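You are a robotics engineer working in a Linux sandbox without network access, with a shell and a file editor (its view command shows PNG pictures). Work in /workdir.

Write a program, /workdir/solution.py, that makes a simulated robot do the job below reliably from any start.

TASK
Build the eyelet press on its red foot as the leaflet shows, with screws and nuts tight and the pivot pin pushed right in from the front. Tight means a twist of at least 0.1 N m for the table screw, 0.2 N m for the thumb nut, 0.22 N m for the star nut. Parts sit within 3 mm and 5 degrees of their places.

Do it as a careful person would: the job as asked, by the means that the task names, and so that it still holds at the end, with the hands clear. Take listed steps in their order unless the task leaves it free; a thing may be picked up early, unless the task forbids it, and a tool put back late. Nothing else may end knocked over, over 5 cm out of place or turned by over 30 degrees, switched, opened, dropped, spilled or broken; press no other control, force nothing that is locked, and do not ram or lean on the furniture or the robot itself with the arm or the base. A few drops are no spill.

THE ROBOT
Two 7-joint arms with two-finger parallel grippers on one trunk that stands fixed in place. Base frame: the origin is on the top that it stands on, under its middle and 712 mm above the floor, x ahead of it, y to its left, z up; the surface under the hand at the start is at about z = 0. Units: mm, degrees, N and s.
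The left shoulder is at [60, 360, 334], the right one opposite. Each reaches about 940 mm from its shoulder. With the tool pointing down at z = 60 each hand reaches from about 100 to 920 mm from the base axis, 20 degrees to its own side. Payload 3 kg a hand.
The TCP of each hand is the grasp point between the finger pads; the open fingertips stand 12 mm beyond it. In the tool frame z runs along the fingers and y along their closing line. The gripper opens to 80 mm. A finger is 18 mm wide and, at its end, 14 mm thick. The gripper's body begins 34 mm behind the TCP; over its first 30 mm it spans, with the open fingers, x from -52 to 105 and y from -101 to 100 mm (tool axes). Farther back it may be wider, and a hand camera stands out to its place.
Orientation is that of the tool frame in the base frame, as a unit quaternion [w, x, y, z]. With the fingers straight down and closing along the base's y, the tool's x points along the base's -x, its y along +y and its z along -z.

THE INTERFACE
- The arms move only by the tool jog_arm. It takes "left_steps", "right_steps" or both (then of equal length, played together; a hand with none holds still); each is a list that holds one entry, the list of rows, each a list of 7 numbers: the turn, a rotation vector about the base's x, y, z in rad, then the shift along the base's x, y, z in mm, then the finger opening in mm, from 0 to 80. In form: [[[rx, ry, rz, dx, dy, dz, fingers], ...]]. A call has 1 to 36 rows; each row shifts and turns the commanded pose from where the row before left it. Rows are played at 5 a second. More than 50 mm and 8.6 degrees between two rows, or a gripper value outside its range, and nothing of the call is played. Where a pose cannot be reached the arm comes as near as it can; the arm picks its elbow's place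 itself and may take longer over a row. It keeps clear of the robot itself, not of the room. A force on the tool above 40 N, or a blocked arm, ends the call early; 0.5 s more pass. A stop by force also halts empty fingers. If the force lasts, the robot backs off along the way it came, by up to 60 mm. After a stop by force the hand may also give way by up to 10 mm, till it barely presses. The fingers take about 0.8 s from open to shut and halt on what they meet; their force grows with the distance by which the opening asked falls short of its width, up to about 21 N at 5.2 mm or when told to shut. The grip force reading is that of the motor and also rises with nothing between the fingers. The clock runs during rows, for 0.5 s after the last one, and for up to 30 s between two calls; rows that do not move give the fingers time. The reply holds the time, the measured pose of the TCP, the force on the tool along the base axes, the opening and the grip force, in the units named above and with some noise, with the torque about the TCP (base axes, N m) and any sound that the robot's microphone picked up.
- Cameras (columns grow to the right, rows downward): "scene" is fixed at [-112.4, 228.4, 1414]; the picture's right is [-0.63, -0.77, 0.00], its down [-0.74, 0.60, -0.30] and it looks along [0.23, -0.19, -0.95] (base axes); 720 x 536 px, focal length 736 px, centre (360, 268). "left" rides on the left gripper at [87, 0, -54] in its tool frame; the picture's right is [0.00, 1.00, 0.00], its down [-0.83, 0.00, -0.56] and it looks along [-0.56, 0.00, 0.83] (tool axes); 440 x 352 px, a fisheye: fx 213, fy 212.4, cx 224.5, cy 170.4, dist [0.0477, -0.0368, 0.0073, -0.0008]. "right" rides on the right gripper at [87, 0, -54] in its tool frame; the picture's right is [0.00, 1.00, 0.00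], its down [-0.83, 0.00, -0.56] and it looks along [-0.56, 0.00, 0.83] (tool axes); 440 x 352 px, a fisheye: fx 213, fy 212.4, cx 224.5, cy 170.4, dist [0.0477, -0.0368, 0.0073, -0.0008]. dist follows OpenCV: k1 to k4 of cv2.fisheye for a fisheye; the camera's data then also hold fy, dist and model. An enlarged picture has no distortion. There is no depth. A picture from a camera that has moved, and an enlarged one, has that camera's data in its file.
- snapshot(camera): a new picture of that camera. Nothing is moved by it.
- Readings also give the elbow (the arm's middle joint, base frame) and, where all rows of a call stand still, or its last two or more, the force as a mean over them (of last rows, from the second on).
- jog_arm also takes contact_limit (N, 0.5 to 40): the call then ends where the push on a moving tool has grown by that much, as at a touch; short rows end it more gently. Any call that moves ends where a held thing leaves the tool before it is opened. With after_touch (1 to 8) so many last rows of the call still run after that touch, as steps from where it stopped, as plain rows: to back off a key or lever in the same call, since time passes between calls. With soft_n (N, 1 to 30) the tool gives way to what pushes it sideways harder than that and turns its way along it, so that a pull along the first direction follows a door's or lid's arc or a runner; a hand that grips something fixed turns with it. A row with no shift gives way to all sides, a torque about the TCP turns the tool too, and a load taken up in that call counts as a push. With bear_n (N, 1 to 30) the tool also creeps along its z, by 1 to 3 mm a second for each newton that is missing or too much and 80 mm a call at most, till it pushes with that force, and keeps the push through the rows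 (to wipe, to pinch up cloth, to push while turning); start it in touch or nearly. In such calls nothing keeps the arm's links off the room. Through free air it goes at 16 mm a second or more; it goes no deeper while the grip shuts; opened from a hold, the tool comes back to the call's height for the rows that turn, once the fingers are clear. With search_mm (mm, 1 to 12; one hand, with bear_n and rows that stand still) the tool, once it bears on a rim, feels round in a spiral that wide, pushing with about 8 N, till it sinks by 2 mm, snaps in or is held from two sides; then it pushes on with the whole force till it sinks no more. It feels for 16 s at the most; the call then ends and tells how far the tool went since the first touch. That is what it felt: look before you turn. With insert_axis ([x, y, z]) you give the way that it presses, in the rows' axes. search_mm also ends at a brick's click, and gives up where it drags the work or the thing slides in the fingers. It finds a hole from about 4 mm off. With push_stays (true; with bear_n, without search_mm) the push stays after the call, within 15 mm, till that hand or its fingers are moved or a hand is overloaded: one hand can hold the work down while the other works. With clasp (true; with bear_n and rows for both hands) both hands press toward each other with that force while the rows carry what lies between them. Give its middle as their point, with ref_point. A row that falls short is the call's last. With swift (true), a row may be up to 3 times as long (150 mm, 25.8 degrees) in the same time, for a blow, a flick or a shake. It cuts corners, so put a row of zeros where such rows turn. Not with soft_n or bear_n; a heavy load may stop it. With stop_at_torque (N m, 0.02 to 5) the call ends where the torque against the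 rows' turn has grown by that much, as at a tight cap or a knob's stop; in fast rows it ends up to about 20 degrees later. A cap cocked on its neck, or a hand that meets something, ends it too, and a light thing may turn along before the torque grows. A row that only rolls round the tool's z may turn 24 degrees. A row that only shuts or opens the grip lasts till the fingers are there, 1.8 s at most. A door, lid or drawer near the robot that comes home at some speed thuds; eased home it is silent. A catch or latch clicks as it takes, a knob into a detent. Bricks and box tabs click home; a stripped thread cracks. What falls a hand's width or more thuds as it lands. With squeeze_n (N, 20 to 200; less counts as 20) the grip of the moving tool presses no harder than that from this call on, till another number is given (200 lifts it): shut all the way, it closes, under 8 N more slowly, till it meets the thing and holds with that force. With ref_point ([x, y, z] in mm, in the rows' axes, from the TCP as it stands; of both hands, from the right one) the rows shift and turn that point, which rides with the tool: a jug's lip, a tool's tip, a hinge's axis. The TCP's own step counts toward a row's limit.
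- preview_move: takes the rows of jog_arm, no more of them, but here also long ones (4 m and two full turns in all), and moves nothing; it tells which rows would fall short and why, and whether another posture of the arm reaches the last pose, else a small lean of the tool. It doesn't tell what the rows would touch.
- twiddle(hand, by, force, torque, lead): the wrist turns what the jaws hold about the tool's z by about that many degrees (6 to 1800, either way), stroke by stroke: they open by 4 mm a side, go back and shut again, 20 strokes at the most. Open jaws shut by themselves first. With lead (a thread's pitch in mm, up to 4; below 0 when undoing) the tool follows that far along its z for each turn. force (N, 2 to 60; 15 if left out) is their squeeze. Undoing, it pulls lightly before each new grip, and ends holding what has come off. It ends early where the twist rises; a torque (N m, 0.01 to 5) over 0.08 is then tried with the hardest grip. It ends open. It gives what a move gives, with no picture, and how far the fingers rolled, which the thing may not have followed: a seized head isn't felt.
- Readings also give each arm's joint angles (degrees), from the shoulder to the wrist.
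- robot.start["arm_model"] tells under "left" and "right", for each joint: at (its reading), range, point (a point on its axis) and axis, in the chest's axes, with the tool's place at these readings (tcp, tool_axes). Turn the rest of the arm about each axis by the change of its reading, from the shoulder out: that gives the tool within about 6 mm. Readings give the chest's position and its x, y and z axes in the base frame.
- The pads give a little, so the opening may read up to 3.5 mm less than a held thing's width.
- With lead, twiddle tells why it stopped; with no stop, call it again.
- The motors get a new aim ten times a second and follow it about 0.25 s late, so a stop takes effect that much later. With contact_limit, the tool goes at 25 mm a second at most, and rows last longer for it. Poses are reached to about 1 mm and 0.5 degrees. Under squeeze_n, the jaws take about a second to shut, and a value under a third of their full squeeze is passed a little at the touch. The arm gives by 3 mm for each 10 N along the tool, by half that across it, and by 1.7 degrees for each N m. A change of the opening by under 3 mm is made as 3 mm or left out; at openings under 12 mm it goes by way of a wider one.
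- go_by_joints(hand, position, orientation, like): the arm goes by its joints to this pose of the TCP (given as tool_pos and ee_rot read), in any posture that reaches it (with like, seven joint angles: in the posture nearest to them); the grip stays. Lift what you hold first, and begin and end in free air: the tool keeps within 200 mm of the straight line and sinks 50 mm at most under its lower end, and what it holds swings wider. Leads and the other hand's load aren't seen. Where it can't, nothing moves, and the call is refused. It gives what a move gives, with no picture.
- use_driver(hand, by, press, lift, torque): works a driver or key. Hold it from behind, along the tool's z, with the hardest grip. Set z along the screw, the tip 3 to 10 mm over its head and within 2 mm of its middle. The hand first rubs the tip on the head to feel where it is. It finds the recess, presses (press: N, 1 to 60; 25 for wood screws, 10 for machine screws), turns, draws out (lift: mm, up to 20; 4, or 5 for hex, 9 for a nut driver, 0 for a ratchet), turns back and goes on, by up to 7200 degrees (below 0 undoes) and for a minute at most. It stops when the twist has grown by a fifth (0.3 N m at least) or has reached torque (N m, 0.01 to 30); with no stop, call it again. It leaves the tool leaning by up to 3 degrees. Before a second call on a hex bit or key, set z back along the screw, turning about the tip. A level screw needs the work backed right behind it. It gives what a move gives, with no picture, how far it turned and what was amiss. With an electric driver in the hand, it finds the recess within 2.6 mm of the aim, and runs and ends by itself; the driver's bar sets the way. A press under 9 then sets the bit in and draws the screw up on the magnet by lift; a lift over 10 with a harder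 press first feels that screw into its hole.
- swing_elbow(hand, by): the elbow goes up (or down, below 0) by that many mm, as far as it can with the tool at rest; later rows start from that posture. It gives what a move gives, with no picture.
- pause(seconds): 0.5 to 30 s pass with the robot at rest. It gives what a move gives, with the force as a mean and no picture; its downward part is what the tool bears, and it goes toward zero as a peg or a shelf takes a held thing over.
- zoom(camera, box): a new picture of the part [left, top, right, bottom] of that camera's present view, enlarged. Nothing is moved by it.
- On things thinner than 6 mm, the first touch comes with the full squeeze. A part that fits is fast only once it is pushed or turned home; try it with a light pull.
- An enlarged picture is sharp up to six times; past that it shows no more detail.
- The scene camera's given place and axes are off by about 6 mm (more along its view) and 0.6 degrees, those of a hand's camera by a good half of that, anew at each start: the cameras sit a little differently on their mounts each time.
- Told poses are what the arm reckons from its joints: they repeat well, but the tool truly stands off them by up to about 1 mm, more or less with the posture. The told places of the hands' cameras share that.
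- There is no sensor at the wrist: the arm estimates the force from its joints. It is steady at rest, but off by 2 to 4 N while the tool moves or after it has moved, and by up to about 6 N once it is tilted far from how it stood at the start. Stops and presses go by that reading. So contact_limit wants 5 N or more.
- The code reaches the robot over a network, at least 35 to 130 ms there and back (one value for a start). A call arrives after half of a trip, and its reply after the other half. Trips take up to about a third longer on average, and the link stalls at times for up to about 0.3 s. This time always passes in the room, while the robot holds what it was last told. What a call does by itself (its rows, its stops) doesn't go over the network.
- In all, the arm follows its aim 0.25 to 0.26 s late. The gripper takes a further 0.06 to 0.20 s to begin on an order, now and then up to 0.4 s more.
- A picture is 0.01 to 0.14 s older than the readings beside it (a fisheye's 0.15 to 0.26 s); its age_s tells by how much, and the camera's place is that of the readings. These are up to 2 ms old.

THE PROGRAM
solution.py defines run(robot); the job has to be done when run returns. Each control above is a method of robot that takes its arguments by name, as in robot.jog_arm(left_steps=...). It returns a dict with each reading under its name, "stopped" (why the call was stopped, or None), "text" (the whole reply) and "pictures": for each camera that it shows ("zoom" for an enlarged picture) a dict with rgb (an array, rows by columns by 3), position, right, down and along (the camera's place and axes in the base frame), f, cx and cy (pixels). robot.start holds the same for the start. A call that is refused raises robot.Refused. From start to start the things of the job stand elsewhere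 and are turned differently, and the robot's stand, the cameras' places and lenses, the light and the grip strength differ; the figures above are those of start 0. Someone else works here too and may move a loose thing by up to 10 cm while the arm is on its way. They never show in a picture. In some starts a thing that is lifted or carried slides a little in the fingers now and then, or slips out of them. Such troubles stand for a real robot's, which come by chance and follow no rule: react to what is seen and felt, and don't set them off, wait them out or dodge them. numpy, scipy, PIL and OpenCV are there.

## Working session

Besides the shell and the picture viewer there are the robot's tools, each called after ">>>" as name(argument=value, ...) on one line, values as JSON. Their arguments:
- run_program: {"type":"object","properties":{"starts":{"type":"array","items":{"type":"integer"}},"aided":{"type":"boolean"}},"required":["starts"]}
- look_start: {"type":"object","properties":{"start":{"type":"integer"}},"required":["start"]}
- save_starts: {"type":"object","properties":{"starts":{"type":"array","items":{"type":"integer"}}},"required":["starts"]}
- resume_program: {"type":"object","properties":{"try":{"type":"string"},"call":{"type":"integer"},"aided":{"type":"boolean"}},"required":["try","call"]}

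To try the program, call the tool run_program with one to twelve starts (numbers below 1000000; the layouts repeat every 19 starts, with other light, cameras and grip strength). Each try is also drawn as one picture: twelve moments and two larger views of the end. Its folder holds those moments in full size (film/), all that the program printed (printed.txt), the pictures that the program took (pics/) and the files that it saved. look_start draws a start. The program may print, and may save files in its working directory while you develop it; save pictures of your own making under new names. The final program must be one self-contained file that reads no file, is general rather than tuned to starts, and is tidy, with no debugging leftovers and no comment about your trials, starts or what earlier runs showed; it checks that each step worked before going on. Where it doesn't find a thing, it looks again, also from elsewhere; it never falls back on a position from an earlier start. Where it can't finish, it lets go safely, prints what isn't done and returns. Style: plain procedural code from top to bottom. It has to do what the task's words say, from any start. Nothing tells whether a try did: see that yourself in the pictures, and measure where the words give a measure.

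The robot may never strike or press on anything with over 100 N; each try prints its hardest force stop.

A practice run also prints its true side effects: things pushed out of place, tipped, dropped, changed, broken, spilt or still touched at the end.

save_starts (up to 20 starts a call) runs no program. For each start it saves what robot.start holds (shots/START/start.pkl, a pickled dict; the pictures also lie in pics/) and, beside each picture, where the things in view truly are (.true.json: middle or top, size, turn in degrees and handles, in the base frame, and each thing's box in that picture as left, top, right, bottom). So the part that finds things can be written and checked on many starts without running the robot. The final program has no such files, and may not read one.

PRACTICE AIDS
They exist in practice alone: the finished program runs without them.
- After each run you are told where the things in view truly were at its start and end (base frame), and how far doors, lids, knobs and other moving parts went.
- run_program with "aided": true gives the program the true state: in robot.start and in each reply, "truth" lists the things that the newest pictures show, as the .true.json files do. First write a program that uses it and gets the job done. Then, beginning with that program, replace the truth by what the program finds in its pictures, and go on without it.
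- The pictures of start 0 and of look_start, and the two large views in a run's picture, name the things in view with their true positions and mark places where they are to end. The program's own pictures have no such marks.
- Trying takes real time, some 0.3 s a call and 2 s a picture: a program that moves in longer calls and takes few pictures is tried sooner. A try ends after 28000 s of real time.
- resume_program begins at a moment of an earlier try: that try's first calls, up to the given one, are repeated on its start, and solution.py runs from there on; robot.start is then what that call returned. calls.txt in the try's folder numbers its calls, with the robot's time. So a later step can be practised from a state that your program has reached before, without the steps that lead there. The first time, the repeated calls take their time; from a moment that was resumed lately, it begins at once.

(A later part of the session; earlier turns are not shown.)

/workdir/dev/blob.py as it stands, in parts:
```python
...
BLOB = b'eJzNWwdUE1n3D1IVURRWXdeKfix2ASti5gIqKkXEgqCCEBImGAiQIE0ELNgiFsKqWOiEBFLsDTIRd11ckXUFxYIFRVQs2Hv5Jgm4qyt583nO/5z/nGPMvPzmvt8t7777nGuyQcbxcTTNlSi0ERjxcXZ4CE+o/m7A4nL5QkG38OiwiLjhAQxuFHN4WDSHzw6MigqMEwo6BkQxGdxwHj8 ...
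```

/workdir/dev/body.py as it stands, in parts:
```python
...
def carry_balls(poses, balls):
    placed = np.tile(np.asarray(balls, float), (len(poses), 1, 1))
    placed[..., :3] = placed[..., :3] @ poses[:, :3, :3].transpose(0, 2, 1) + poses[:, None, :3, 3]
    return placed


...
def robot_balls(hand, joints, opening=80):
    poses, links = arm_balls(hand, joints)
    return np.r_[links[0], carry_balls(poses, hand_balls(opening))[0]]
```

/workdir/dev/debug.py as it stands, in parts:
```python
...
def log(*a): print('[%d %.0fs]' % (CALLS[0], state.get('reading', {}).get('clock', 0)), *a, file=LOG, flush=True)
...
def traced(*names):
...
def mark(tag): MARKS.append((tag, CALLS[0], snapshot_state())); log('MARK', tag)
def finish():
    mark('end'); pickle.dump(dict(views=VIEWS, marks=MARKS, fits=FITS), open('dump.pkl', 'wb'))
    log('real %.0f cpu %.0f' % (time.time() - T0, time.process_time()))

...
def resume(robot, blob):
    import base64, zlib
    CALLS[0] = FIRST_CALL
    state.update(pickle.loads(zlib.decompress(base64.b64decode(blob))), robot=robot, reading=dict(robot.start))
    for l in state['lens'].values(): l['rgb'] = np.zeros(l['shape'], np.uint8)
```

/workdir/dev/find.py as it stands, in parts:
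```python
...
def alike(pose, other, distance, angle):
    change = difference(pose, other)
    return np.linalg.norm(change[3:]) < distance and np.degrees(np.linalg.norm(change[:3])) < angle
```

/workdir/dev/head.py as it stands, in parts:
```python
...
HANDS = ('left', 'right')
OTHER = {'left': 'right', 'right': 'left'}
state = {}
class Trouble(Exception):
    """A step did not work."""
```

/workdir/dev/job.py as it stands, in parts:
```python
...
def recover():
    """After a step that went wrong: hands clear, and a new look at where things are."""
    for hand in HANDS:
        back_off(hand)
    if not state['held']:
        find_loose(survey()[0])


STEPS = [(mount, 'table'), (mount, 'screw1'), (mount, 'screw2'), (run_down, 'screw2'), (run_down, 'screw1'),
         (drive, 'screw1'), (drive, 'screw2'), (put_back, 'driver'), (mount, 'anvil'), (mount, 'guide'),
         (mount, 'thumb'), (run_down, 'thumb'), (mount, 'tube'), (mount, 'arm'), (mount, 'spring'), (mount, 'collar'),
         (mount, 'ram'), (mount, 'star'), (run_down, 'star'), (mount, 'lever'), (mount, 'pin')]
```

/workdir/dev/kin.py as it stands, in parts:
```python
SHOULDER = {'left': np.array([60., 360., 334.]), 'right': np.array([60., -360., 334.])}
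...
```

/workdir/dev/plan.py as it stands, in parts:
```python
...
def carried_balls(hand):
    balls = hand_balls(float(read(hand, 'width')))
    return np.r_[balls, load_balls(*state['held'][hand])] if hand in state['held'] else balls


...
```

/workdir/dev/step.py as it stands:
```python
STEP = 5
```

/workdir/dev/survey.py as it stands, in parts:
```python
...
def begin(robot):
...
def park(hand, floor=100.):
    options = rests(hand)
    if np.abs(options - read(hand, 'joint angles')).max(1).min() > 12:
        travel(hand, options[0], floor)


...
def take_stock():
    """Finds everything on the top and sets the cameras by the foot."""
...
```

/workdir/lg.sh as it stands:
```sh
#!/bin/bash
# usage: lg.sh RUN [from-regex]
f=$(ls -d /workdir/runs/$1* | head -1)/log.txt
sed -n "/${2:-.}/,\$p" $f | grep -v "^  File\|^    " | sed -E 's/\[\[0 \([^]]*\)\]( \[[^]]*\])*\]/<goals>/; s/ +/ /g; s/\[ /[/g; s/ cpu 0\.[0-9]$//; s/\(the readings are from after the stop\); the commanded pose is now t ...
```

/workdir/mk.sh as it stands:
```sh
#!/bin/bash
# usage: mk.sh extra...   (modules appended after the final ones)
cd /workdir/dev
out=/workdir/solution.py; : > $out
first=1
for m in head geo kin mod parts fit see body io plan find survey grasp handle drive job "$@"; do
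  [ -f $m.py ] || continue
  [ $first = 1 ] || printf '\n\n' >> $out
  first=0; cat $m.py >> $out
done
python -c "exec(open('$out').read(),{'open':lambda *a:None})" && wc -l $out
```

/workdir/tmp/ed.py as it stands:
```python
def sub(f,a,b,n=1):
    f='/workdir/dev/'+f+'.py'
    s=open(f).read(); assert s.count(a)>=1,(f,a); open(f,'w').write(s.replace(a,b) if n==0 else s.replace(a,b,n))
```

```bash
cd /workdir && cat dev/fit.py dev/see.py
```

```text
def project(view, points):
    """Pixels of points that are given in the camera's frame."""
    return points[..., :2] / np.maximum(points[..., 2:], 1.) * view['f'] + view['centre']


def hidden(points, eye, planes):
    """Which points have a solid between them and the eye."""
    if not len(planes) or not len(points):
        return np.zeros(len(points), bool)
    start = planes[..., :3] @ points.T + planes[..., 3:]
    slope = (planes[..., :3] @ eye + planes[..., 3])[..., None] - start
    cut = -start / np.where(np.abs(slope) < 1e-9, 1e-9, slope)
    enter = np.where(slope <= -1e-9, cut, 0).max(1)
    leave = np.where(slope > -1e-9, cut, 1).min(1)
    return (leave > enter).any(0)


def in_sight(model, view, to_camera, blockers=None):
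    """Indices of the model's edge samples that the picture shows; blockers are planes in the camera's frame."""
    eye = inv(to_camera)[:3, 3]
    ray = unit(eye - model['points'])
    one, two = dot(ray, model['face1']), dot(ray, model['face2'])
    seen = np.where(model['smooth'], one * two < 0, np.maximum(one, two) > .05)
    points = carry(to_camera, model['points'])
    pixels = project(view, points)
    seen &= (points[:, 2] > 20) & (pixels > 4).all(1) & (pixels < view['size'] - 4).all(1)
    seen &= np.abs(dot(ray, model['along'])) < .985
    index = np.flatnonzero(seen)
    index = index[~hidden(model['points'][index], eye, model['planes'])]
    if blockers is not None:
        index = index[~hidden(points[index], np.zeros(3), blockers)]
    return index


def edge_profiles(model, view, to_camera, index, reach):
    """Pixels and normals of the samples, and the edge strength along each normal, a pixel a step."""
    pixels = project(view, carry(to_camera, model['points'][index]))
    ahead = project(view, carry(to_camera, model['points'][index] + .1 * model['along'][index]))
    along = unit(ahead - pixels)
    normal = along[:, ::-1] * [1, -1]
    line = pixels[:, None] - .5 + np.arange(-reach - 2, reach + 3)[:, None] * normal[:, None]
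    colours = sum(cv2.remap(view['tone'], (line + s * along[:, None]).astype(np.float32), None, cv2.INTER_LINEAR,
                            borderMode=cv2.BORDER_REPLICATE) for s in (-2, 0, 2)) / 3
    return pixels, normal, np.linalg.norm(colours[:, 2:] - colours[:, :-2], axis=2) / view['grain']


def nearest_edges(strength, reach):
    """For each profile, the offset and the sureness of its likeliest edge."""
    left, mid, right = strength[:, :-2], strength[:, 1:-1], strength[:, 2:]
    offsets = np.arange(-reach, reach + 1)
    sure = np.where((mid >= left) & (mid > right), mid * mid / (mid * mid + 30), 0)
    merit = sure * np.minimum(mid, 60) ** .3 / (1 + (1.5 * offsets / reach) ** 2)
    pick = np.arange(len(mid)), merit.argmax(1)
    shift = .5 * (left[pick] - right[pick]) / np.minimum(left[pick] - 2 * mid[pick] + right[pick], -1e-6)
    return offsets[pick[1]] + np.clip(shift, -.5, .5), sure[pick]


def rough_fit(model, views, placed, spread):
    """Of many unknowns drawn within the spread, those that lay most of the model on edges."""
    best, samples = np.zeros(len(spread)), []
    steps = [placed(.1 * e) for e in np.eye(len(best))]
    for k, (view, to_camera) in enumerate(zip(views, placed(best))):
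        index = in_sight(model, view, to_camera, view.get('blockers'))
        if len(index) >= 8:
            index = index[::1 + len(index) // 150]
            pixels, normal, _ = edge_profiles(model, view, to_camera, index, 1)
            slopes = 10 * np.array([project(view, carry(step[k], model['points'][index])) - pixels for step in steps])
            kinds = np.round(np.arctan2(normal[:, 1], normal[:, 0]) * 8 / np.pi).astype(int) % 8
            samples.append((np.array(list(edge_maps(view, 1).values())), kinds, pixels, slopes, model['weight'][index]))
    for share in (1, .5, .25, .1):
        tries = np.r_[[best], best + share * spread * state['chance'].normal(size=(600, len(best)))]
        merit = -.01 * dot(tries / spread, tries / spread)
        for maps, kinds, pixels, slopes, weight in samples:
            spots = np.clip(pixels + np.tensordot(tries, slopes, 1), 0, np.array(maps.shape[:0:-1]) - 1).astype(int)
            merit += maps[kinds, spots[..., 1], spots[..., 0]] @ weight / weight.sum() / len(samples)
        best = tries[merit.argmax()]
    return best


def fit(model, views, placed, spread, reaches=None):
    """The unknowns that lay the model's edges on the pictures' edges.

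    placed(x) gives the model's pose in each view's camera frame; spread is how far each unknown may be from 0.
    Edges are sought within each of the reaches (pixels) in turn, or without them within the whole spread.
    """
    spread = np.array(spread, float)
    x = np.zeros(len(spread)) if reaches else rough_fit(model, views, placed, spread)
    for reach in reaches or (5, 4, 3, 2, 2):
        matches = []
        for view, to_camera in zip(views, placed(x)):
            index = in_sight(model, view, to_camera, view.get('blockers'))
            if len(index) < 8:
                matches.append((np.zeros((0, 3)), np.zeros((0, 2)), np.zeros(0), np.zeros(0)))
                continue
            pixels, normal, strength = edge_profiles(model, view, to_camera, index, reach)
            offset, sure = nearest_edges(strength, reach)
            weight = model['weight'][index]
            matches.append((model['points'][index], normal, dot(normal, pixels) + offset, sure * weight / weight.mean()))

        def misses(values):
            return np.concatenate([dot(m[1], project(view, carry(to_camera, m[0]))) - m[2]
                                   for m, view, to_camera in zip(matches, views, placed(values))])
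        weight = np.concatenate([m[3] for m in matches])
        miss = misses(x)
        slopes = np.array([(misses(x + 1e-3 * e) - miss) * 1e3 for e in np.eye(len(x))]).T
        step = np.zeros(len(x))
        for scale in np.maximum(reach * np.array([.6, .4, .3, .2, .2]), .7):
            w = weight / (1 + ((miss + slopes @ step) / scale) ** 2) ** 2 / (9 + scale ** 2)
            step = -np.linalg.solve(slopes.T @ (slopes * w[:, None]) + np.diag(spread ** -2),
                                    slopes.T @ (w * miss) + x / spread ** 2)
        x = x + step
    return x
def camera_pose(picture):
    pose = frame(picture['position'])
    pose[:3, :3] = Rotation.from_matrix(np.array([picture[k] for k in ('right', 'down', 'along')]).T).as_matrix()
    return pose


def make_view(camera, picture):
    """A picture with what the searches and fits need of it."""
    tone = cv2.GaussianBlur(np.log(picture['rgb'].astype(np.float32) + 25), (0, 0), .9)
    pixels = tone[::4, ::4].reshape(-1, 3)
    light = pixels.sum(1)
    white = np.median(pixels[(light >= np.quantile(light, .6)) & (light <= np.quantile(light, .95))], axis=0)
    state['whites'][camera].append(white)
    usual = np.median(state['whites'][camera][:30], axis=0)
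    white = white if np.ptp(white - usual) < .12 else usual
    grain = np.quantile(np.linalg.norm(tone[::3, 2:] - tone[::3, :-2], axis=2), .35)
    return dict(camera=camera, told=camera_pose(picture), f=picture['f'], centre=np.array([picture['cx'], picture['cy']]), tone=tone,
                size=np.array(tone.shape[1::-1]), white=white, grain=max(.003, float(grain)))


def eye_of(view):
    return view['told'] @ state['mount'][view['camera']]


def colours_of(view, pixels=None):
    """Lightness, warmth and redness against the picture's white."""
    tone = view['tone'] if pixels is None else view['tone'][pixels[:, 1], pixels[:, 0]]
    return (tone - view['white']) @ np.float32([[1 / 3, 1, .5], [1 / 3, 0, -1], [1 / 3, -1, .5]])


def colour_match(name, colours):
    low, high = np.float32(COLOURS[name.rstrip('12')]).T
    off = np.maximum(np.maximum(low - colours, colours - high), 0) / np.float32([.25, .12, .1])
    return np.exp(-.5 * dot(off, off))


def edge_maps(view, spread):
    """How clearly each pixel lies near an edge that runs in each of eight directions."""
    dx, dy = (cv2.Sobel(view['tone'], cv2.CV_32F, *order) / (4 * view['grain']) for order in ((1, 0), (0, 1)))
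    xx, yy, xy = dot(dx, dx), dot(dy, dy), dot(dx, dy)
    power = xx + yy
    ridge = power / (power + 60) * (power > .6 * cv2.dilate(power, np.ones((5, 5))))
    double = np.arctan2(2 * xy, xx - yy)
    disk = cv2.getStructuringElement(cv2.MORPH_ELLIPSE, (2 * spread + 1,) * 2)
    maps = [cv2.dilate(ridge * np.clip(2.5 * np.cos(double - np.float32(k * np.pi / 4)) - 1.3, 0, 1), disk) for k in range(8)]
    return {kind: m - .7 * cv2.blur(m, (12 * spread + 1,) * 2) for kind, m in enumerate(maps)}


def unbounded(view):
    return dict(view, size=view['size'] + 4000, centre=view['centre'] + 2000)


def suggest(view, half, wanted, step):
    """For each (name, resting pose, yaws), the likeliest poses within a square of the top round the view's aim."""
    eye, centre, reach, count = eye_of(view), view['aim'] * [1, 1, 0], 75, int(half / step)
    to_camera, size = inv(eye), 2 * count + 1
    maps = edge_maps(view, int(max(1, round(.75 * step * view['f'] / carry(to_camera, centre)[2]))))
    lens = np.array([[view['f'], 0, view['centre'][0] - .5], [0, view['f'], view['centre'][1] - .5], [0, 0, 1]])
    corner, colours, layers, found = centre - np.array([1, 1, 0]) * (count + reach) * step, colours_of(view), {}, []

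    def tally(kinds, points):
        levels = np.round(points[:, 2] / (5 * step)) * 5 * step
        points = points + (points - eye[:3, 3]) * ((levels - points[:, 2]) / (points[:, 2] - eye[2, 3]))[:, None]
        offsets = np.clip(np.round((points - centre)[:, :2] / step).astype(int) + reach, 0, 2 * reach)
        total = np.zeros((size, size), np.float32)
        for kind, level, (i, j) in zip(kinds, levels.tolist(), offsets.tolist()):
            if (kind, level) not in layers:
                warp = lens @ (to_camera @ np.array([[step, 0, 0, 0], [0, step, 0, 0], [*corner[:2], level, 1]]).T)[:3]
                layers[kind, level] = cv2.warpPerspective(maps[kind], warp, (size + 2 * reach,) * 2,
                                                          flags=cv2.WARP_INVERSE_MAP | cv2.INTER_LINEAR)
            total += layers[kind, level][j:j + size, i:i + size]
        return total / len(points)
    for name, rest, yaws in wanted:
        model = model_of(name)
        maps[name] = cv2.blur(colour_match(name, colours), (3, 3))
        centred = frame(-ball_round(carry(rest, model['skin']))[:3] * [1, 1, 0]) @ rest
        probes = model['patch'][np.linspace(0, len(model['patch']) - 1, 10).astype(int)]
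        best, best_yaw = np.zeros((2, size, size), np.float32)
        for yaw in yaws:
            pose = frame(centre, yaw) @ centred
            tint = np.minimum(1, 1.5 * tally([name] * 10, carry(pose, probes)))
            if tint.max() < .7:
                continue
            index = in_sight(model, unbounded(view), to_camera @ pose)
            if len(index) < 12:
                continue
            total = np.cumsum(model['weight'][index])
            index = index[np.searchsorted(total, (np.arange(72) + .5) / 72 * total[-1])]
            points = model['points'][index]
            along = np.subtract(*project(view, carry(to_camera @ pose, [points + model['along'][index], points])))
            kinds = np.round(np.arctan2(-along[:, 0], along[:, 1]) * 8 / np.pi).astype(int) % 8
            votes = tint * tally(kinds.tolist(), carry(pose, points))
            best_yaw[votes > best] = yaw
            best = np.maximum(best, votes)
        peaks = np.argwhere((best == cv2.dilate(best, np.ones((11, 11)))) & (best > max(.14, .75 * best.max())))
        for j, i in sorted(peaks, key=lambda peak: -best[tuple(peak)])[:3]:
            found.append((best[j, i], name, frame(centre + (np.array([i, j, count]) - count) * step, best_yaw[j, i]) @ centred))
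    return found


def evidence(name, pose, view, colour_share):
    """How well a picture bears out the thing at this pose, from 0 to 1, and the share of it that is in sight."""
    model, to_camera = model_of(name), inv(eye_of(view)) @ pose
    index = in_sight(model, view, to_camera, view['blockers'])
    patch = carry(to_camera, model['patch'])
    pixels = project(view, patch[~hidden(patch, np.zeros(3), view['blockers'])]).astype(int)
    pixels = pixels[(pixels >= 0).all(1) & (pixels < view['size']).all(1)]
    if len(index) < 12 or len(pixels) < 12:
        return 0., 0.
    weight = model['weight'][index]
    _, normal, strength = edge_profiles(model, view, to_camera, index, 8)
    peaks = np.where(strength > .8 * cv2.dilate(strength, np.ones((1, 5))), strength ** 2 / (strength ** 2 + 30), 0)
    hits = cv2.dilate(peaks, np.ones((1, 3)))
    support = hits[:, 9] - .5 * hits[:, [1, 3, 15, 17]].mean(1)
    overall = weight @ support / weight.sum()
    facing = weight * (disc(2, sides=8)[:4] @ normal.T) ** 8 / weight.sum()
    weakest = ((facing @ support + .02 * overall) / (facing.sum(1) + .02)).min()
    colour = np.median(colours_of(view, pixels), axis=0)
    share = weight.sum() / model['weight'][in_sight(model, unbounded(view), to_camera)].sum()
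    return max(0., overall + weakest) / 2 * (1 - colour_share * (1 - colour_match(name, colour)) if colour_share else 1), share
```

```bash
cd /workdir && cat dev/find.py dev/survey.py; ls runs | tail -20; W=200 ./lg.sh 031_start4 "MARK put_back" | head -60
```

```text
CORNERS = unit(np.array([[x, y, z] for x in (-1, 0, 1) for y in (-1, 0, 1) for z in (-1, 0, 1) if 0 < x * x + y * y + z * z < 3.]))


def robot_solids(camera):
    """The planes and bounding balls of the robot's parts, as things that hide."""
    balls, planes = [STAND], []
    for hand in HANDS:
        opening = float(read(hand, 'width'))
        balls.append(robot_balls(hand, read(hand, 'joint angles'), opening)[:17 if hand == camera else None])
    balls = np.concatenate(balls)
    planes = np.dstack([np.tile(CORNERS, (len(balls), 1, 1)), -balls[:, :3] @ CORNERS.T - balls[:, 3:]])
    if camera in HANDS:
        boxes = hand_boxes(float(read(camera, 'width')))
        for low, high in np.r_[boxes[:4], boxes[:3] * [1, -1, 1]]:
            middle, half = (low + high) / 2, np.abs(high - low) / 2 + .7
            planes = np.r_[planes, [np.c_[CORNERS, -CORNERS @ middle - np.abs(CORNERS) @ half] @ inv(tool(camera))]]
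            balls = np.r_[balls, [[*carry(tool(camera), middle), np.linalg.norm(half)]]]
    return planes, balls


def look(camera, point, radius):
    """An enlarged picture of a point's surroundings, or None if the camera doesn't have it in view."""
    lens = state['lens'][camera]
    local = carry(inv((tool(camera) if camera in HANDS else np.eye(4)) @ lens['place'] @ state['mount'][camera]), point)
    off = np.arctan2(np.hypot(*local[:2]), local[2])
    if off > 1.2:
        return None
    if lens.get('model') == 'fisheye':
        bent, distance = off * (1 + np.dot(lens['dist'], off ** np.arange(2, 9, 2))), np.linalg.norm(local)
    else:
        bent, distance = np.tan(off), local[2]
    pixel = lens['f'] * bent * unit(local[:2]) + [lens['cx'], lens['cy']]
    size, half = np.array(lens['rgb'].shape[1::-1]), lens['f'] * min(.8, radius / distance)
    if (pixel < 8 - .5 * half).any() or (pixel > size - 8 + .5 * half).any():
        return None
    box = np.r_[np.maximum(pixel - half, 0), np.minimum(pixel + half, size)]
    try:
        view = make_view(camera, ask('zoom', camera=camera, box=box.tolist())['pictures']['zoom'])
    except state['robot'].Refused:
        return None
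    return dict(view, aim=np.array(point, float), robot=robot_solids(camera))


def all_things():
    return {**state['things'], **{name: tool(hand) @ hold for hand, (name, hold) in state['held'].items()}}


def screened(view, name, pose, things):
    """The view, with the solids that may hide this thing in it."""
    planes, balls = ([part] for part in view['robot'])
    for other, place in things.items():
        if other != name:
            planes.append(model_of(other)['planes'] @ inv(place))
            balls.append(carry_balls(place[None], model_of(other)['balls'])[0])
    planes, balls, eye = np.concatenate(planes), np.concatenate(balls), eye_of(view)
    own = ball_round(carry(pose, model_of(name)['skin']))
    sight, offsets = own[:3] - eye[:3, 3], balls[:, :3] - eye[:3, 3]
    share = np.clip(offsets @ sight / (sight @ sight), 0, 1)
    near = np.linalg.norm(offsets - share[:, None] * sight, axis=1) < balls[:, 3] + share * own[3]
    near &= (balls[:, 2] < 700) | (np.linalg.norm(offsets, axis=1) > balls[:, 3] + 70)
    return dict(view, blockers=planes[near] @ eye)


def settle(name, pose, views, spread, reaches=None, slack=0., things=None, about=None):
    """Fits a thing's pose to the views; gives it with its score and how much of the thing was in sight.

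    The spread is (sideways, height, tilt, yaw), or six numbers in the frame about; slack is that of each camera place.
    """
    views = [screened(view, name, pose, all_things() if things is None else things) for view in views]
    middle = frame(ball_round(carry(pose, model_of(name)['skin']))[:3]) if about is None else about
    spread = np.array(spread)[[0, 0, 1, 2, 2, 3]] if about is None else spread
    stops = np.unique([np.round(view['told'][:3, 3]) for view in views], axis=0, return_inverse=True)[1].ravel()
    cameras = [inv(eye_of(view)) for view in views]

    def places(x):
        moved = middle @ nudge(x[:6]) @ inv(middle) @ pose
        return moved, [nudge([*x[6 + 3 * stop:9 + 3 * stop], 0, 0, 0]) @ moved for stop in stops]
    x = fit(model_of(name), views, lambda x: [camera @ place for camera, place in zip(cameras, places(x)[1])],
            np.r_[spread, np.full(3 * stops.max() + 3, slack + .01)], reaches)
    moved, seen = places(x)
    colour_share = 0 if about is not None else .3 if things is None else 1
    score, share = np.array([evidence(name, place, view, colour_share) for place, view in zip(seen, views)]).T
    weight = np.where(share > .2, share ** 2, 0)
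    return moved, score @ weight / (weight.sum() + .05), weight.sum()


def best_views(pose, views, name):
    """From each camera place, the picture that has the thing nearest its middle."""
    middle, chosen = ball_round(carry(pose, model_of(name)['skin']))[:3], {}
    for view in sorted(views, key=lambda view: -np.linalg.norm(view['aim'] - middle)):
        pixel = project(view, carry(inv(eye_of(view)), middle))
        if (pixel > 0).all() and (pixel < view['size']).all():
            chosen[tuple(np.round(view['told'][:3, 3]))] = view
    return list(chosen.values())


def overlap(name, pose, things):
    """Whether the thing would lie inside one of the others."""
    for other, place in things.items():
        for a, b, relative in ((name, other, inv(place) @ pose), (other, name, inv(pose) @ place)):
            planes = model_of(b)['planes']
            inside = ((planes[..., :3] @ carry(relative, model_of(a)['patch']).T + planes[..., 3:]).max(1) < 1).any(0)
            if other not in (name, 'tray') and inside.mean() > .4:
                return True
    return False


def find(names, views, half, poses=UPRIGHT, step=2., slack=1.5):
    """Searches the views for the named things and notes those that it finds. Gives the names of the others."""
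    wanted = [(name, *resting) for name in names for resting in poses.get(name.rstrip('12'), [])]
    guesses = sorted([(*guess, view) for view in views for guess in suggest(view, half, wanted, step)], key=lambda g: -g[0])
    known = {name: pose for name, pose in all_things().items() if name not in names}
    rated = []
    for name in names:
        spread, checked, tried = (2 * step, 4, 2 if name in ('lever', 'driver') else .01, 4), [], []
        for _, _, pose, view in [guess for guess in guesses if guess[1] == name][:40]:
            if pose[0, 3] < BACK_WALL and not overlap(name, pose, known):
                pose, score, sight = settle(name, pose, [view], (step, .1, .01, 3), (5, 3), 0, known)
                checked.append((score * min(1, 2 * sight), pose))
        for _, pose in sorted(checked, key=lambda entry: -entry[0]):
            seen = best_views(pose, views, name)
            if seen and len(tried) < 4 and not any(alike(pose, other, 12, 20) for other in tried):
                tried.append(pose)
                pose, score, sight = settle(name, pose, seen, spread, (10, 6, 4, 2), slack, known)
                rated.append((score * (.9 + .1 * min(sight, 2)), name, pose))
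    missing = list(names)
    for score, name, pose in sorted(rated, key=lambda entry: -entry[0]):
        if name in missing and score > SURE.get(name, .4) and not overlap(name, pose, known):
            state['things'][name] = known[name] = pose
            missing.remove(name)
    state['rated'] = rated
    return missing


def alike(pose, other, distance, angle):
    change = difference(pose, other)
    return np.linalg.norm(change[3:]) < distance and np.degrees(np.linalg.norm(change[:3])) < angle
LOOSE = ['tray', 'driver', 'table', 'anvil', 'guide', 'thumb', 'tube', 'arm', 'spring', 'collar', 'star', 'lever']
TRAY_PLACES = dict(screw1=frame((-73.2, 52, 8)), screw2=frame((-30, 52, 8)), ram=frame((72.1, 52, 8)), pin=frame((69.75, -56, 20)))
CELLS = [np.array([x, y, 0.]) for x in (110, 330, 550) for y in range(-770, 700, 220)]
HIGH = 425.


def begin(robot):
    state.update(robot=robot, reading=dict(robot.start), things={}, held={}, lens={}, mount={}, whites={}, homes={}, placed=[], failed=[], width={}, lost=[], plans={},
                 opening=dict(left=80., right=80.), chance=np.random.default_rng(0))
    for camera in (*HANDS, 'scene'):
        picture = ask('snapshot', camera=camera)['pictures'][camera]
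        place = inv(tool(camera) if camera in HANDS else np.eye(4)) @ camera_pose(picture)
        state['lens'][camera], state['mount'][camera], state['whites'][camera] = dict(picture, place=place), np.eye(4), []
    for hand in HANDS:
        glide(hand, raised(tool(hand), 520 - tool(hand)[2, 3]))


def visit(hand, pose, floor=100.):
    """Takes the tool to a pose in free air, if it can get there."""
    around = surroundings(state['things'], other_arm(hand), floor)
    joints = posture_for(hand, [pose], around, carried_balls(hand), read(hand, 'joint angles'))[1]
    if joints is None or clearance(hand, joints[None], around, carried_balls(hand))[0] < 15:
        return False
    travel(hand, joints, floor)
    jog(hand, [STILL] * 2)
    return True


def park(hand, floor=100.):
    options = rests(hand)
    if np.abs(options - read(hand, 'joint angles')).max(1).min() > 12:
        travel(hand, options[0], floor)


def overview(camera):
    """Pictures of the top from where the camera is: close ones for the parts and wide ones for the tall things."""
    eye = ((tool(camera) if camera in HANDS else np.eye(4)) @ state['lens'][camera]['place'])[:3, 3]
    close = [look(camera, cell, 185) for cell in CELLS if np.linalg.norm((cell - eye)[:2]) < .8 * eye[2]]
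    wide = [look(camera, (480, y, 130), 400) for y in (-150, 300)]
    return [view for view in close if view], [view for view in wide if view]


def survey(turn=0):
    """Pictures of the whole top from high above; each turn takes them from other places."""
    floor = 100. if 'fan' in state['things'] and 'leaflet' in state['things'] else HIGH
    taken = []
    for hand in HANDS:
        park(hand, floor)
    taken.append(overview('scene'))
    for hand, places in (('left', (290, 20)), ('right', (-190, -480))):
        for y in places:
            x, tilt = ((340, 20), (250, 12), (430, 28))[turn % 3]
            if visit(hand, frame((x, y + (0, -90, 90)[turn % 3], 520), 0, tilt) @ FLIP, floor):
                taken.append(overview(hand))
        park(hand, floor)
    return sum((close for close, _ in taken), []), sum((wide for _, wide in taken), [])


def calibrate(camera, views, loose):
    """Fits the camera's mount, and within the given looseness the foot's place, to pictures of the foot."""
    foot, mount, sightings = state['things']['foot'], state['mount'][camera], []
    for view in views:
        middle = dict(view, aim=carry(foot, (50, 0, 0)))
        guesses = suggest(middle, 36, [('foot', LEVEL, yaw_of(foot) + np.array([-2, 0, 2]))], 1.5)
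        if guesses:
            pose, score, _ = settle('foot', max(guesses, key=lambda guess: guess[0])[2], [view], (4, 6, .6, 3), (12, 8, 5, 3))
            if score > .3:
                sightings.append((screened(view, 'foot', pose, all_things()), inv(eye_of(view)) @ pose))
    if len(sightings) < .6 * len(views) or not sightings:
        return False
    views = [view for view, _ in sightings]
    spread = np.r_[6, 6, 8, .6, .6, .6, loose, loose, loose / 3]

    def placed(x):
        return [inv(view['told'] @ mount @ nudge(x[:6])) @ foot @ nudge([x[6], x[7], 0, 0, 0, x[8]]) for view in views]

    def misses(x):
        marks = [[0, -40, 20], [0, 40, 20], [117, 0, 20], [117, 0, 100]]
        return np.r_[np.ravel([carry(a, marks) - carry(b, marks) for a, (_, b) in zip(placed(x), sightings)]), x / spread]
    x = least_squares(misses, np.zeros(9), loss='soft_l1').x
    x += fit(MODELS['foot'], views, lambda more: placed(x + more), spread / 2, (8, 5, 4, 3, 2, 2))
    state['mount'][camera], state['things']['foot'] = mount @ nudge(x[:6]), foot @ nudge([x[6], x[7], 0, 0, 0, x[8]])
    return True


def calibrate_hand(hand):
    park(OTHER[hand])
    views, foot = [], state['things']['foot']
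    for turn, height in ((0, 170), (90, 250), (180, 170), (270, 250)):
        for more, higher in ((0, 0), (30, 0), (-30, 0), (0, 90), (45, 90), (-45, 90)):
            if visit(hand, foot @ frame((40, -10, height + higher), turn + more) @ FLIP):
                views += [look(hand, carry(foot, (x, 0, 20)), 75) for x in (0, 100)]
                break
    views = [view for view in views if view]
    if len(views) < 4 or not calibrate(hand, views, 8):
        raise Trouble(f'the {hand} camera could not be set by the foot')


def find_loose(views):
    """Finds the things that are not yet built in; for those that the views don't show, it looks from elsewhere."""
    names = [name for name in LOOSE if name not in state['placed']]
    missing = find(names, views, 120)
    for turn in (1, 2):
        if missing:
            missing = find(missing, survey(turn)[0], 120)
    if missing:
        raise Trouble('not found: ' + ', '.join(missing))
    for name in names:
        heights = np.array([resting[2, 3] for resting, _ in UPRIGHT[name]])
        state['things'][name][2, 3] = heights[np.abs(heights - state['things'][name][2, 3]).argmin()]
    state['things'].update({name: state['things']['tray'] @ place for name, place in TRAY_PLACES.items() if name not in state['placed']})


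def take_stock():
    """Finds everything on the top and sets the cameras by the foot."""
    close, wide, missing = [], [], ['foot', 'leaflet', 'fan']
    for turn in range(3):
        if missing:
            more_close, more_wide = survey(turn)
            close, wide = close + more_close, wide + more_wide
            missing = (find([name for name in missing if name == 'foot'], more_close, 120, slack=7)
                       + find([name for name in missing if name != 'foot'], wide, 330, step=6, slack=7))
    if missing:
        raise Trouble('not found: ' + ', '.join(missing))
    state['things']['foot'][2, 3] = 0
    for hand in HANDS:
        calibrate_hand(hand)
    if not calibrate('scene', best_views(state['things']['foot'], [view for view in close if view['camera'] == 'scene'], 'foot'), .01):
        close = [view for view in close if view['camera'] != 'scene']
    for name in ('leaflet', 'fan'):
        state['things'][name] = settle(name, state['things'][name], wide, (10, .1, .01, 3), (8, 5, 3, 2), 1.5)[0]
    find_loose(close)
    state['homes'] = dict(state['things'])
016_start37
017_start0
017_start36
018_start0
019_start0
020_start0
021_start0
022_start0
023_start0
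024_start0
025_start0
026_start0
027_start0
027_start2
027_start4
027_start6
028_start4
029_start4
030_start4
031_start4
[743 1125s] MARK put_back driver
[743 1125s] plan_move anvil <dict> <24> [(0.0 0 0.0 | 0 0.0 0)] 26.50 None -> <left tilt 0 cost 3 4 wait 30 at (206.9 -311.0 33.5 | -180.0 0 0) top [207. -311. 178.]> cpu 1.5
[747 1136s] REFUSED go_by_joints it found no way there; nothing moved
[747 1136s] refused left [44.7 21.2 15.7 106. 11.1 103.7 -94.1] [79.08 33.51 -1.69 93.71 1.17 52.8 -103. ] other [28.8 -30. 0.8 115. 0.4 95.1 -0.4] (206.9 -311.0 178.5 | 0 0.0 180.0)
[748 1138s] REFUSED go_by_joints it found no way there; nothing moved
[748 1138s] refused left [61.89 27.35 7. 99.85 6.14 78.25 -98.55] [79.08 33.51 -1.69 93.71 1.17 52.8 -103. ] other [28.8 -30. 0.8 115. 0.4 95.1 -0.4] (206.9 -311.0 178.5 | 0 0.0 180.0)
[749 1139s] REFUSED go_by_joints it found no way there; nothing moved
[749 1139s] refused left [70.49 30.43 2.66 96.78 3.66 65.53 -100.78] [79.08 33.51 -1.69 93.71 1.17 52.8 -103. ] other [28.8 -30. 0.8 115. 0.4 95.1 -0.4] (206.9 -311.0 178.5 | 0 0.0 180.0)
[754 1147s] fit anvil [59] d [0.24 -1.51 -0. ] [0. -0. -0.] score 0.73 sight 1.00
[755 1151s] > jog_arm left hand out of reach, approached as far as the arm can: row 15 (row 15: the arm would meet the robot's body; short by 4.0 mm and 0 degrees)
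[755 1151s] take anvil <left tilt 0 cost 3 4 wait 30 at (206.9 -311.0 33.5 | -180.0 0 0) top [207. -311. 178.]> RAISED Trouble('the left hand fell short')
[755 1151s] TROUBLE mount anvil the left hand fell short
[755 1151s] MARK trouble
[830 1185s] found tray (335.0 -197.8 0.5 | -89.5 0 0) 0.47* 0.21 0.20 0.18
[830 1185s] found driver (187.3 27.9 12.3 | -66.5 2.2 0) 0.52* 0.28 0.26 0.23
[830 1185s] found anvil (207.3 -312.3 -0.7 | 0 0.0 0) 0.59* 0.22 0.14 0.10
[830 1185s] found guide (178.9 242.1 0.2 | 79.6 0 0) 0.55* 0.34 0.33 0.28
[830 1185s] found thumb (167.1 -114.4 -1.3 | 0 0.0 0) 0.67* 0.26 0.22 0.15
[830 1185s] found tube (87.2 202.2 -0.1 | 57.5 0 0) 0.58* 0.29 0.29 0.19
[830 1185s] found arm (409.3 241.2 -0.7 | -88.3 0 0) 0.62* 0.30 0.24 0.20
[830 1185s] found spring (266.4 425.3 -0.4 | -0.2 0 0.0) 0.45* 0.44 0.19 0.00
[830 1185s] found collar (234.2 331.2 -1.0 | 0 0 0) 0.71* 0.31 0.24 0.16
[830 1185s] found star (160.9 -179.5 -0.6 | 37.9 0 0.0) 0.62* 0.40 0.32 0.29
[830 1185s] found lever (343.6 -405.5 12.4 | 173.1 -1.7 -0.1) 0.62* 0.33 0.32 0.20
[830 1185s] plan_move anvil <dict> <24> [(0.0 0 0.0 | 0 0.0 0)] 26.50 None -> <left tilt 0 cost 3 4 wait 30 at (207.3 -312.3 33.5 | -150.0 0 0) top [207. -312. 178.]> cpu 1.3
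[835 1222s] REFUSED go_by_joints it found no way there; nothing moved
[835 1222s] refused left [59.3 25.5 -5.9 100.5 5.2 72.4 -64. ] [74.84 33.77 3.31 93.31 -2.31 52.98 -71. ] other [29.1 -30. 0.6 115.1 0.3 94.8 -0.4] (207.3 -312.3 178.5 | 30.0 0 -180.0)
[836 1224s] REFUSED go_by_joints it found no way there; nothing moved
[836 1224s] refused left [67.07 29.64 -1.29 96.91 1.45 62.69 -67.5 ] [74.84 33.77 3.31 93.31 -2.31 52.98 -71. ] other [29.1 -30.1 0.7 115.1 0.3 94.8 -0.4] (207.3 -312.3 178.5 | 30.0 0 -180.0)
[837 1225s] REFUSED go_by_joints it found no way there; nothing moved
[837 1225s] refused left [70.96 31.71 1.01 95.11 -0.43 57.84 -69.25] [74.84 33.77 3.31 93.31 -2.31 52.98 -71. ] other [29.1 -30.1 0.7 115.1 0.3 94.8 -0.4] (207.3 -312.3 178.5 | 30.0 0 -180.0)
[841 1231s] fit anvil [122] d [0. -0.19 -0.01] [-0. -0. 0.] score 0.65 sight 1.00
[842 1235s] > jog_arm left hand out of reach, approached as far as the arm can: row 15 (row 15: the arm would meet the robot's body; short by 4.0 mm and 0 degrees)
[842 1235s] take anvil <left tilt 0 cost 3 4 wait 30 at (207.3 -312.3 33.5 | -150.0 0 0) top [207. -312. 178.]> RAISED Trouble('the left hand fell short')
[842 1235s] TROUBLE mount anvil the left hand fell short
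[842 1235s] MARK trouble
[916 1268s] found tray (333.8 -197.8 0.5 | -89.5 0 0) 0.43* 0.24 0.17 0.13
[916 1268s] found driver (187.1 28.0 12.1 | -66.4 2.1 0) 0.52* 0.26 0.23 0.18
[916 1268s] found anvil (207.3 -311.6 3.5 | 0.1 0 0) 0.50* 0.17 0.15 0.10
[916 1268s] found guide (178.8 242.3 -0.1 | 79.6 0 0) 0.54* 0.38 0.35 0.28
[916 1268s] found thumb (166.9 -114.5 -1.1 | 0 0.0 0) 0.65* 0.25 0.21 0.15
[916 1268s] found tube (87.0 202.3 -0.3 | 57.4 0 0) 0.57* 0.29 0.26 0.20
[916 1268s] found arm (409.2 241.2 -1.0 | -88.3 0 0) 0.62* 0.29 0.23 0.20
[916 1268s] found spring (266.2 425.2 -0.5 | -0.2 0 0.0) 0.47 0.46* 0.22 0.00
[916 1268s] found collar (234.2 331.3 -1.6 | 0 0.0 0) 0.73* 0.40 0.27 0.18
[916 1268s] found star (163.3 -179.7 0.2 | 38.3 0 0) 0.48* 0.39 0.33 0.32
[916 1268s] found lever (342.9 -405.4 12.5 | 173.0 -1.8 0) 0.58* 0.34 0.34 0.23
[916 1268s] plan_move anvil <dict> <24> [(0.0 0 0.0 | 0 0.0 0)] 26.50 None -> <left tilt 0 cost 4 5 wait 0 at (207.3 -311.6 33.5 | 150.1 0 0) top [207. -312. 338.]> cpu 1.3
[922 1306s] fit anvil [185] d [0.66 -0.81 -0. ] [0. -0. 0.01] score 0.67 sight 1.00
[924 1318s] > jog_arm left hand out of reach, approached as far as the arm can: row 9 (row 9: the arm would meet the robot's body; short by 5.0 mm and 0 degrees)
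[924 1318s] take anvil <left tilt 0 cost 4 5 wait 0 at (207.3 -311.6 33.5 | 150.1 0 0) top [207. -312. 338.]> RAISED Trouble('the left hand fell short')
[924 1318s] TROUBLE mount anvil the left hand fell short
[924 1318s] MARK trouble
[1017 1365s] found tray (335.6 -197.6 0.7 | -89.6 0 0) 0.51* 0.20 0.19 0.14
[1017 1365s] found driver (186.6 28.3 11.6 | -66.3 2.5 0) 0.55* 0.30 0.27 0.24
[1017 1365s] found anvil (206.9 -311.0 3.3 | 0.1 0 0) 0.52* 0.20 0.16 0.09
[1017 1365s] found guide (178.9 242.4 0.5 | 79.4 0 0) 0.55* 0.32 0.31 0.25
[1017 1365s] found thumb (166.6 -114.3 -1.5 | 0 0.0 0) 0.65* 0.23 0.16 0.15
[1017 1365s] found tube (86.6 202.6 -0.3 | 57.2 0 0) 0.60* 0.28 0.23 0.20
[1017 1365s] found arm (409.2 241.5 -1.2 | -88.3 0 0) 0.58* 0.29 0.28 0.26
```

```bash
cd /workdir && cat tmp/ed.py tmp/plantest.py && cat dev/offl.py && cat tmp/fits.py tmp/sh.py
```

```text
def sub(f,a,b,n=1):
    f='/workdir/dev/'+f+'.py'
    s=open(f).read(); assert s.count(a)>=1,(f,a); open(f,'w').write(s.replace(a,b) if n==0 else s.replace(a,b,n))
exec(open('dev/offl.py').read())
LAY=pickle.load(open('tmp/layouts.pkl','rb'))
def desc(p):
    if not p: return 'NONE'
    g=p['grip'];return '%s%d:%.0f'%(p['hand'][0],round(np.degrees(np.arcsin(g[2,0]))),p['total'])+('~' if abs((p['top']-p['bend'])[:2,3]).max()>1 else '')
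for L in map(int,sys.argv[1:]):
    state.clear();state.update(things=dict(LAY[L]),held={},reading={},failed=[]);th=state['things'];t=time.time();row=[]
    for n,(base,seat,entry) in SEATS.items():
        if n=='anvil':
            p=plan_move('driver',th,equals('driver',th['driver']))
            if not p or p['total']>22: row.append('driver '+desc(p))
        goal=th[base]@seat
        p=plan_move(n,th,equals(n,goal),MOVES.get(n,(LEVEL,)),max(25,entry+6) if n!='pin' else 25,0 if n in('thumb','star') else 45)
        if not p or p['total']>25:
            row.append(n+' '+desc(p)+(' <aside '+desc(plan_move(n,th,free_places(n,th)))+' at %.0f %.0f>'%tuple(th[n][:2,3]) if n in UPRIGHT else ''))
        th[n]=goal
    print(L,'%.0fs'%(time.time()-t),' | '.join(row),flush=True)
# offline: loads all final modules; restore(run, mark) sets state from a dump
import pickle,time,sys,glob,os
for f in 'head geo kin mod parts fit see body io plan find survey grasp handle drive job'.split():
    if os.path.exists(f'/workdir/dev/{f}.py'): exec(compile(open(f'/workdir/dev/{f}.py').read(),f+'.py','exec'))
np.set_printoptions(precision=2,suppress=True,linewidth=170)
def pp(T): return '(%.1f %.1f %.1f | %.1f %.1f %.1f)' % (*T[:3, 3], *Rotation.from_matrix(T[:3, :3]).as_euler('ZYX', degrees=True))
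def dumpof(run): return pickle.load(open(glob.glob(f'/workdir/runs/{run}*/dump.pkl')[-1] if '_' not in str(run) else f'/workdir/runs/{run}/dump.pkl','rb'))
def restore(d,mark=-1):
    m=d['marks'][mark] if isinstance(mark,int) else [x for x in d['marks'] if x[0]==mark][-1]
    state.clear();state.update(pickle.loads(pickle.dumps(m[2])));state.setdefault('reading',{});state.setdefault('whites',dict(left=[],right=[],scene=[]))
def vw(w):
    rgb=cv2.imdecode(w['jpg'],1);t=w['told']
    v=make_view(w['camera'],dict(rgb=rgb,position=t[:3,3],right=t[:3,0],down=t[:3,1],along=t[:3,2],f=w['f'],cx=w['centre'][0],cy=w['centre'][1]))
    return dict(w,tone=v['tone'],rgb=rgb)
def overlay(v,items=(),k=1,things=None):
    im=cv2.resize((255*(v['rgb']/255.)**.7).astype(np.uint8)[:,:,::-1],None,fx=k,fy=k,interpolation=cv2.INTER_CUBIC)
    for n,T in items:
        w=screened(v,n,T,things if things is not None else dict(items));m=model_of(n);to=inv(eye_of(v))@T
        for u in project(v,carry(to,m['points'][in_sight(m,w,to,w['blockers'])])): cv2.circle(im,tuple(int(a) for a in (u*k-.5)*16),10,(0,255,0),-1,cv2.LINE_AA,4)
    cv2.putText(im,'%s %s'%(v['camera'],v.get('n')),(im.shape[1]//2-40,14),0,.5,(255,0,255),1)
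    return im
def sheet(ims,out='tmp/a.png',cols=4,size=440):
    ims=[cv2.resize(i[:,(i.shape[1]-i.shape[0])//2:][:,:i.shape[0]],(size,size),interpolation=cv2.INTER_AREA) for i in ims]
    while len(ims)%cols: ims.append(ims[0]*0)
    cv2.imwrite(out,np.vstack([np.hstack(ims[i:i+cols]) for i in range(0,len(ims),cols)]))
exec(open('dev/offl.py').read())
r=glob.glob(f'runs/{sys.argv[1]}*')[0][5:];d=dumpof(r);restore(d);ims=[]
for a in sys.argv[2:]:
    n=int(a);v=vw(d['views'][n]);F=[f for f in d['fits'] if n in f[1]]
    last={f[0]:f for f in F}
    ims.append(overlay(v,[(f[0],f[3]) for f in last.values()],2,F[-1][4]) if F else overlay(v,[],2))
sheet(ims,cols=min(3,len(ims)),size=int(os.environ.get('S',520)))
exec(open('dev/offl.py').read())
r=glob.glob(f'runs/{sys.argv[1]}*')[0][5:];d=dumpof(r);restore(d)
ns=[n for a in sys.argv[2:] for n in (range(int(a.split('-')[0]),int(a.split('-')[1])+1) if '-' in a else [int(a)])]
sheet([overlay(vw(d['views'][n]),[],1) for n in ns],cols=int(os.environ.get('C',6)),size=int(os.environ.get('S',280)))
```

```bash
cd /workdir && python - <<'E'
import sys; sys.path.insert(0,'tmp')
from ed import sub
sub('body','''STAND = np.array([*[[19 - .222 * z, 0, z, 28] for z in range(130, 800, 30)], *[[-130, y, 860, 90] for y in (-50, 50)],
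                  [0, 0, 8, 46], [0, 0, 55, 36], *[[x, 0, 100, 36] for x in (-100, -65, -30, 5)], [45, 0, 100, 26],
                  *[[60 + x, side * 360, z, radius] for side in (1, -1) for x, z, radius in
                    ((0, 30, 80), (-70, 45, 94), (0, 110, 68), (0, 180, 66), (0, 250, 68))]])
''','''COLUMNS = {hand: np.array([[60 + x, SHOULDER[hand][1], z, radius] for x, z, radius in
                           ((0, 30, 80), (-70, 45, 94), (0, 110, 68), (0, 180, 66), (0, 250, 68), (0, 320, 68))]) for hand in HANDS}
STAND = np.array([*[[19 - .222 * z, 0, z, 28] for z in range(130, 800, 30)], *[[-130, y, 860, 90] for y in (-50, 50)],
                  [0, 0, 8, 46], [0, 0, 55, 36], *[[x, 0, 100, 36] for x in (-100, -65, -30, 5)], [45, 0, 100, 26],
                  *COLUMNS['left'], *COLUMNS['right']])
# The room that the robot keeps between one arm and the column of the other.
BERTHS = {hand: COLUMNS[hand] + [0, 0, 0, 30] for hand in HANDS}
''')
sub('plan',"return np.r_[links[0], carry_balls(poses, carried_balls(OTHER[hand]))[0]]","return np.r_[links[0], carry_balls(poses, carried_balls(OTHER[hand]))[0], BERTHS[OTHER[hand]]]")
sub('grasp',"dict(around, others=np.r_[STAND, robot_balls(OTHER[hand], waits[index])]))","dict(around, others=np.r_[fixed, robot_balls(OTHER[hand], waits[index])]))")
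sub('grasp',"    there = np.abs(waits","    fixed = np.r_[STAND, BERTHS[OTHER[hand]]]\n    there = np.abs(waits")
sub('grasp',"cost += 25 * sum(alike(poses[0], pose, 15, 25) for side, pose in state['failed'] if side == hand)","cost += 10 * sum(alike(poses[0], pose, 15, angle) for side, pose in state['failed'] if side == hand for angle in (25, 181))")
E
cat > dev/t2.py <<'E'
traced('plan_move', 'take', 'bring', 'aim', 'push_home', 'set_down', 'make_room', 'hand_over')
def run(robot):
    try:
        if 'BLOB' in globals(): resume(robot, BLOB)
        else: begin(robot); take_stock(); mark('stock')
        state.setdefault('step', 0); state['step'] = globals().get('STEP', state['step']); state.setdefault('lost', []); state.setdefault('plans', {})
        for index, (action, name) in enumerate(STEPS):
            if index < state['step'] or index not in globals().get('ONLY', range(99)): continue
            for attempt in range(globals().get('TRIES', 3)):
                try: action(name); break
                except Trouble as e:
                    log('TROUBLE', action.__name__, name, e); print('T:', name, str(e)[-60:]); mark('trouble')
                    if attempt < globals().get('TRIES', 3) - 1: recover()
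            else: raise Trouble('gave up')
            state['step'] = index + 1; mark(action.__name__ + ' ' + name)
        for hand in HANDS: park(hand)
        print('DONE')
    except Exception: log(traceback.format_exc()); print('FAILED', traceback.format_exc()[-100:])
    finish()
E
echo "ONLY = range(12, 21); TRIES = 2" > dev/step.py; ./mk.sh debug step t2
```

```text
1814 /workdir/solution.py
```

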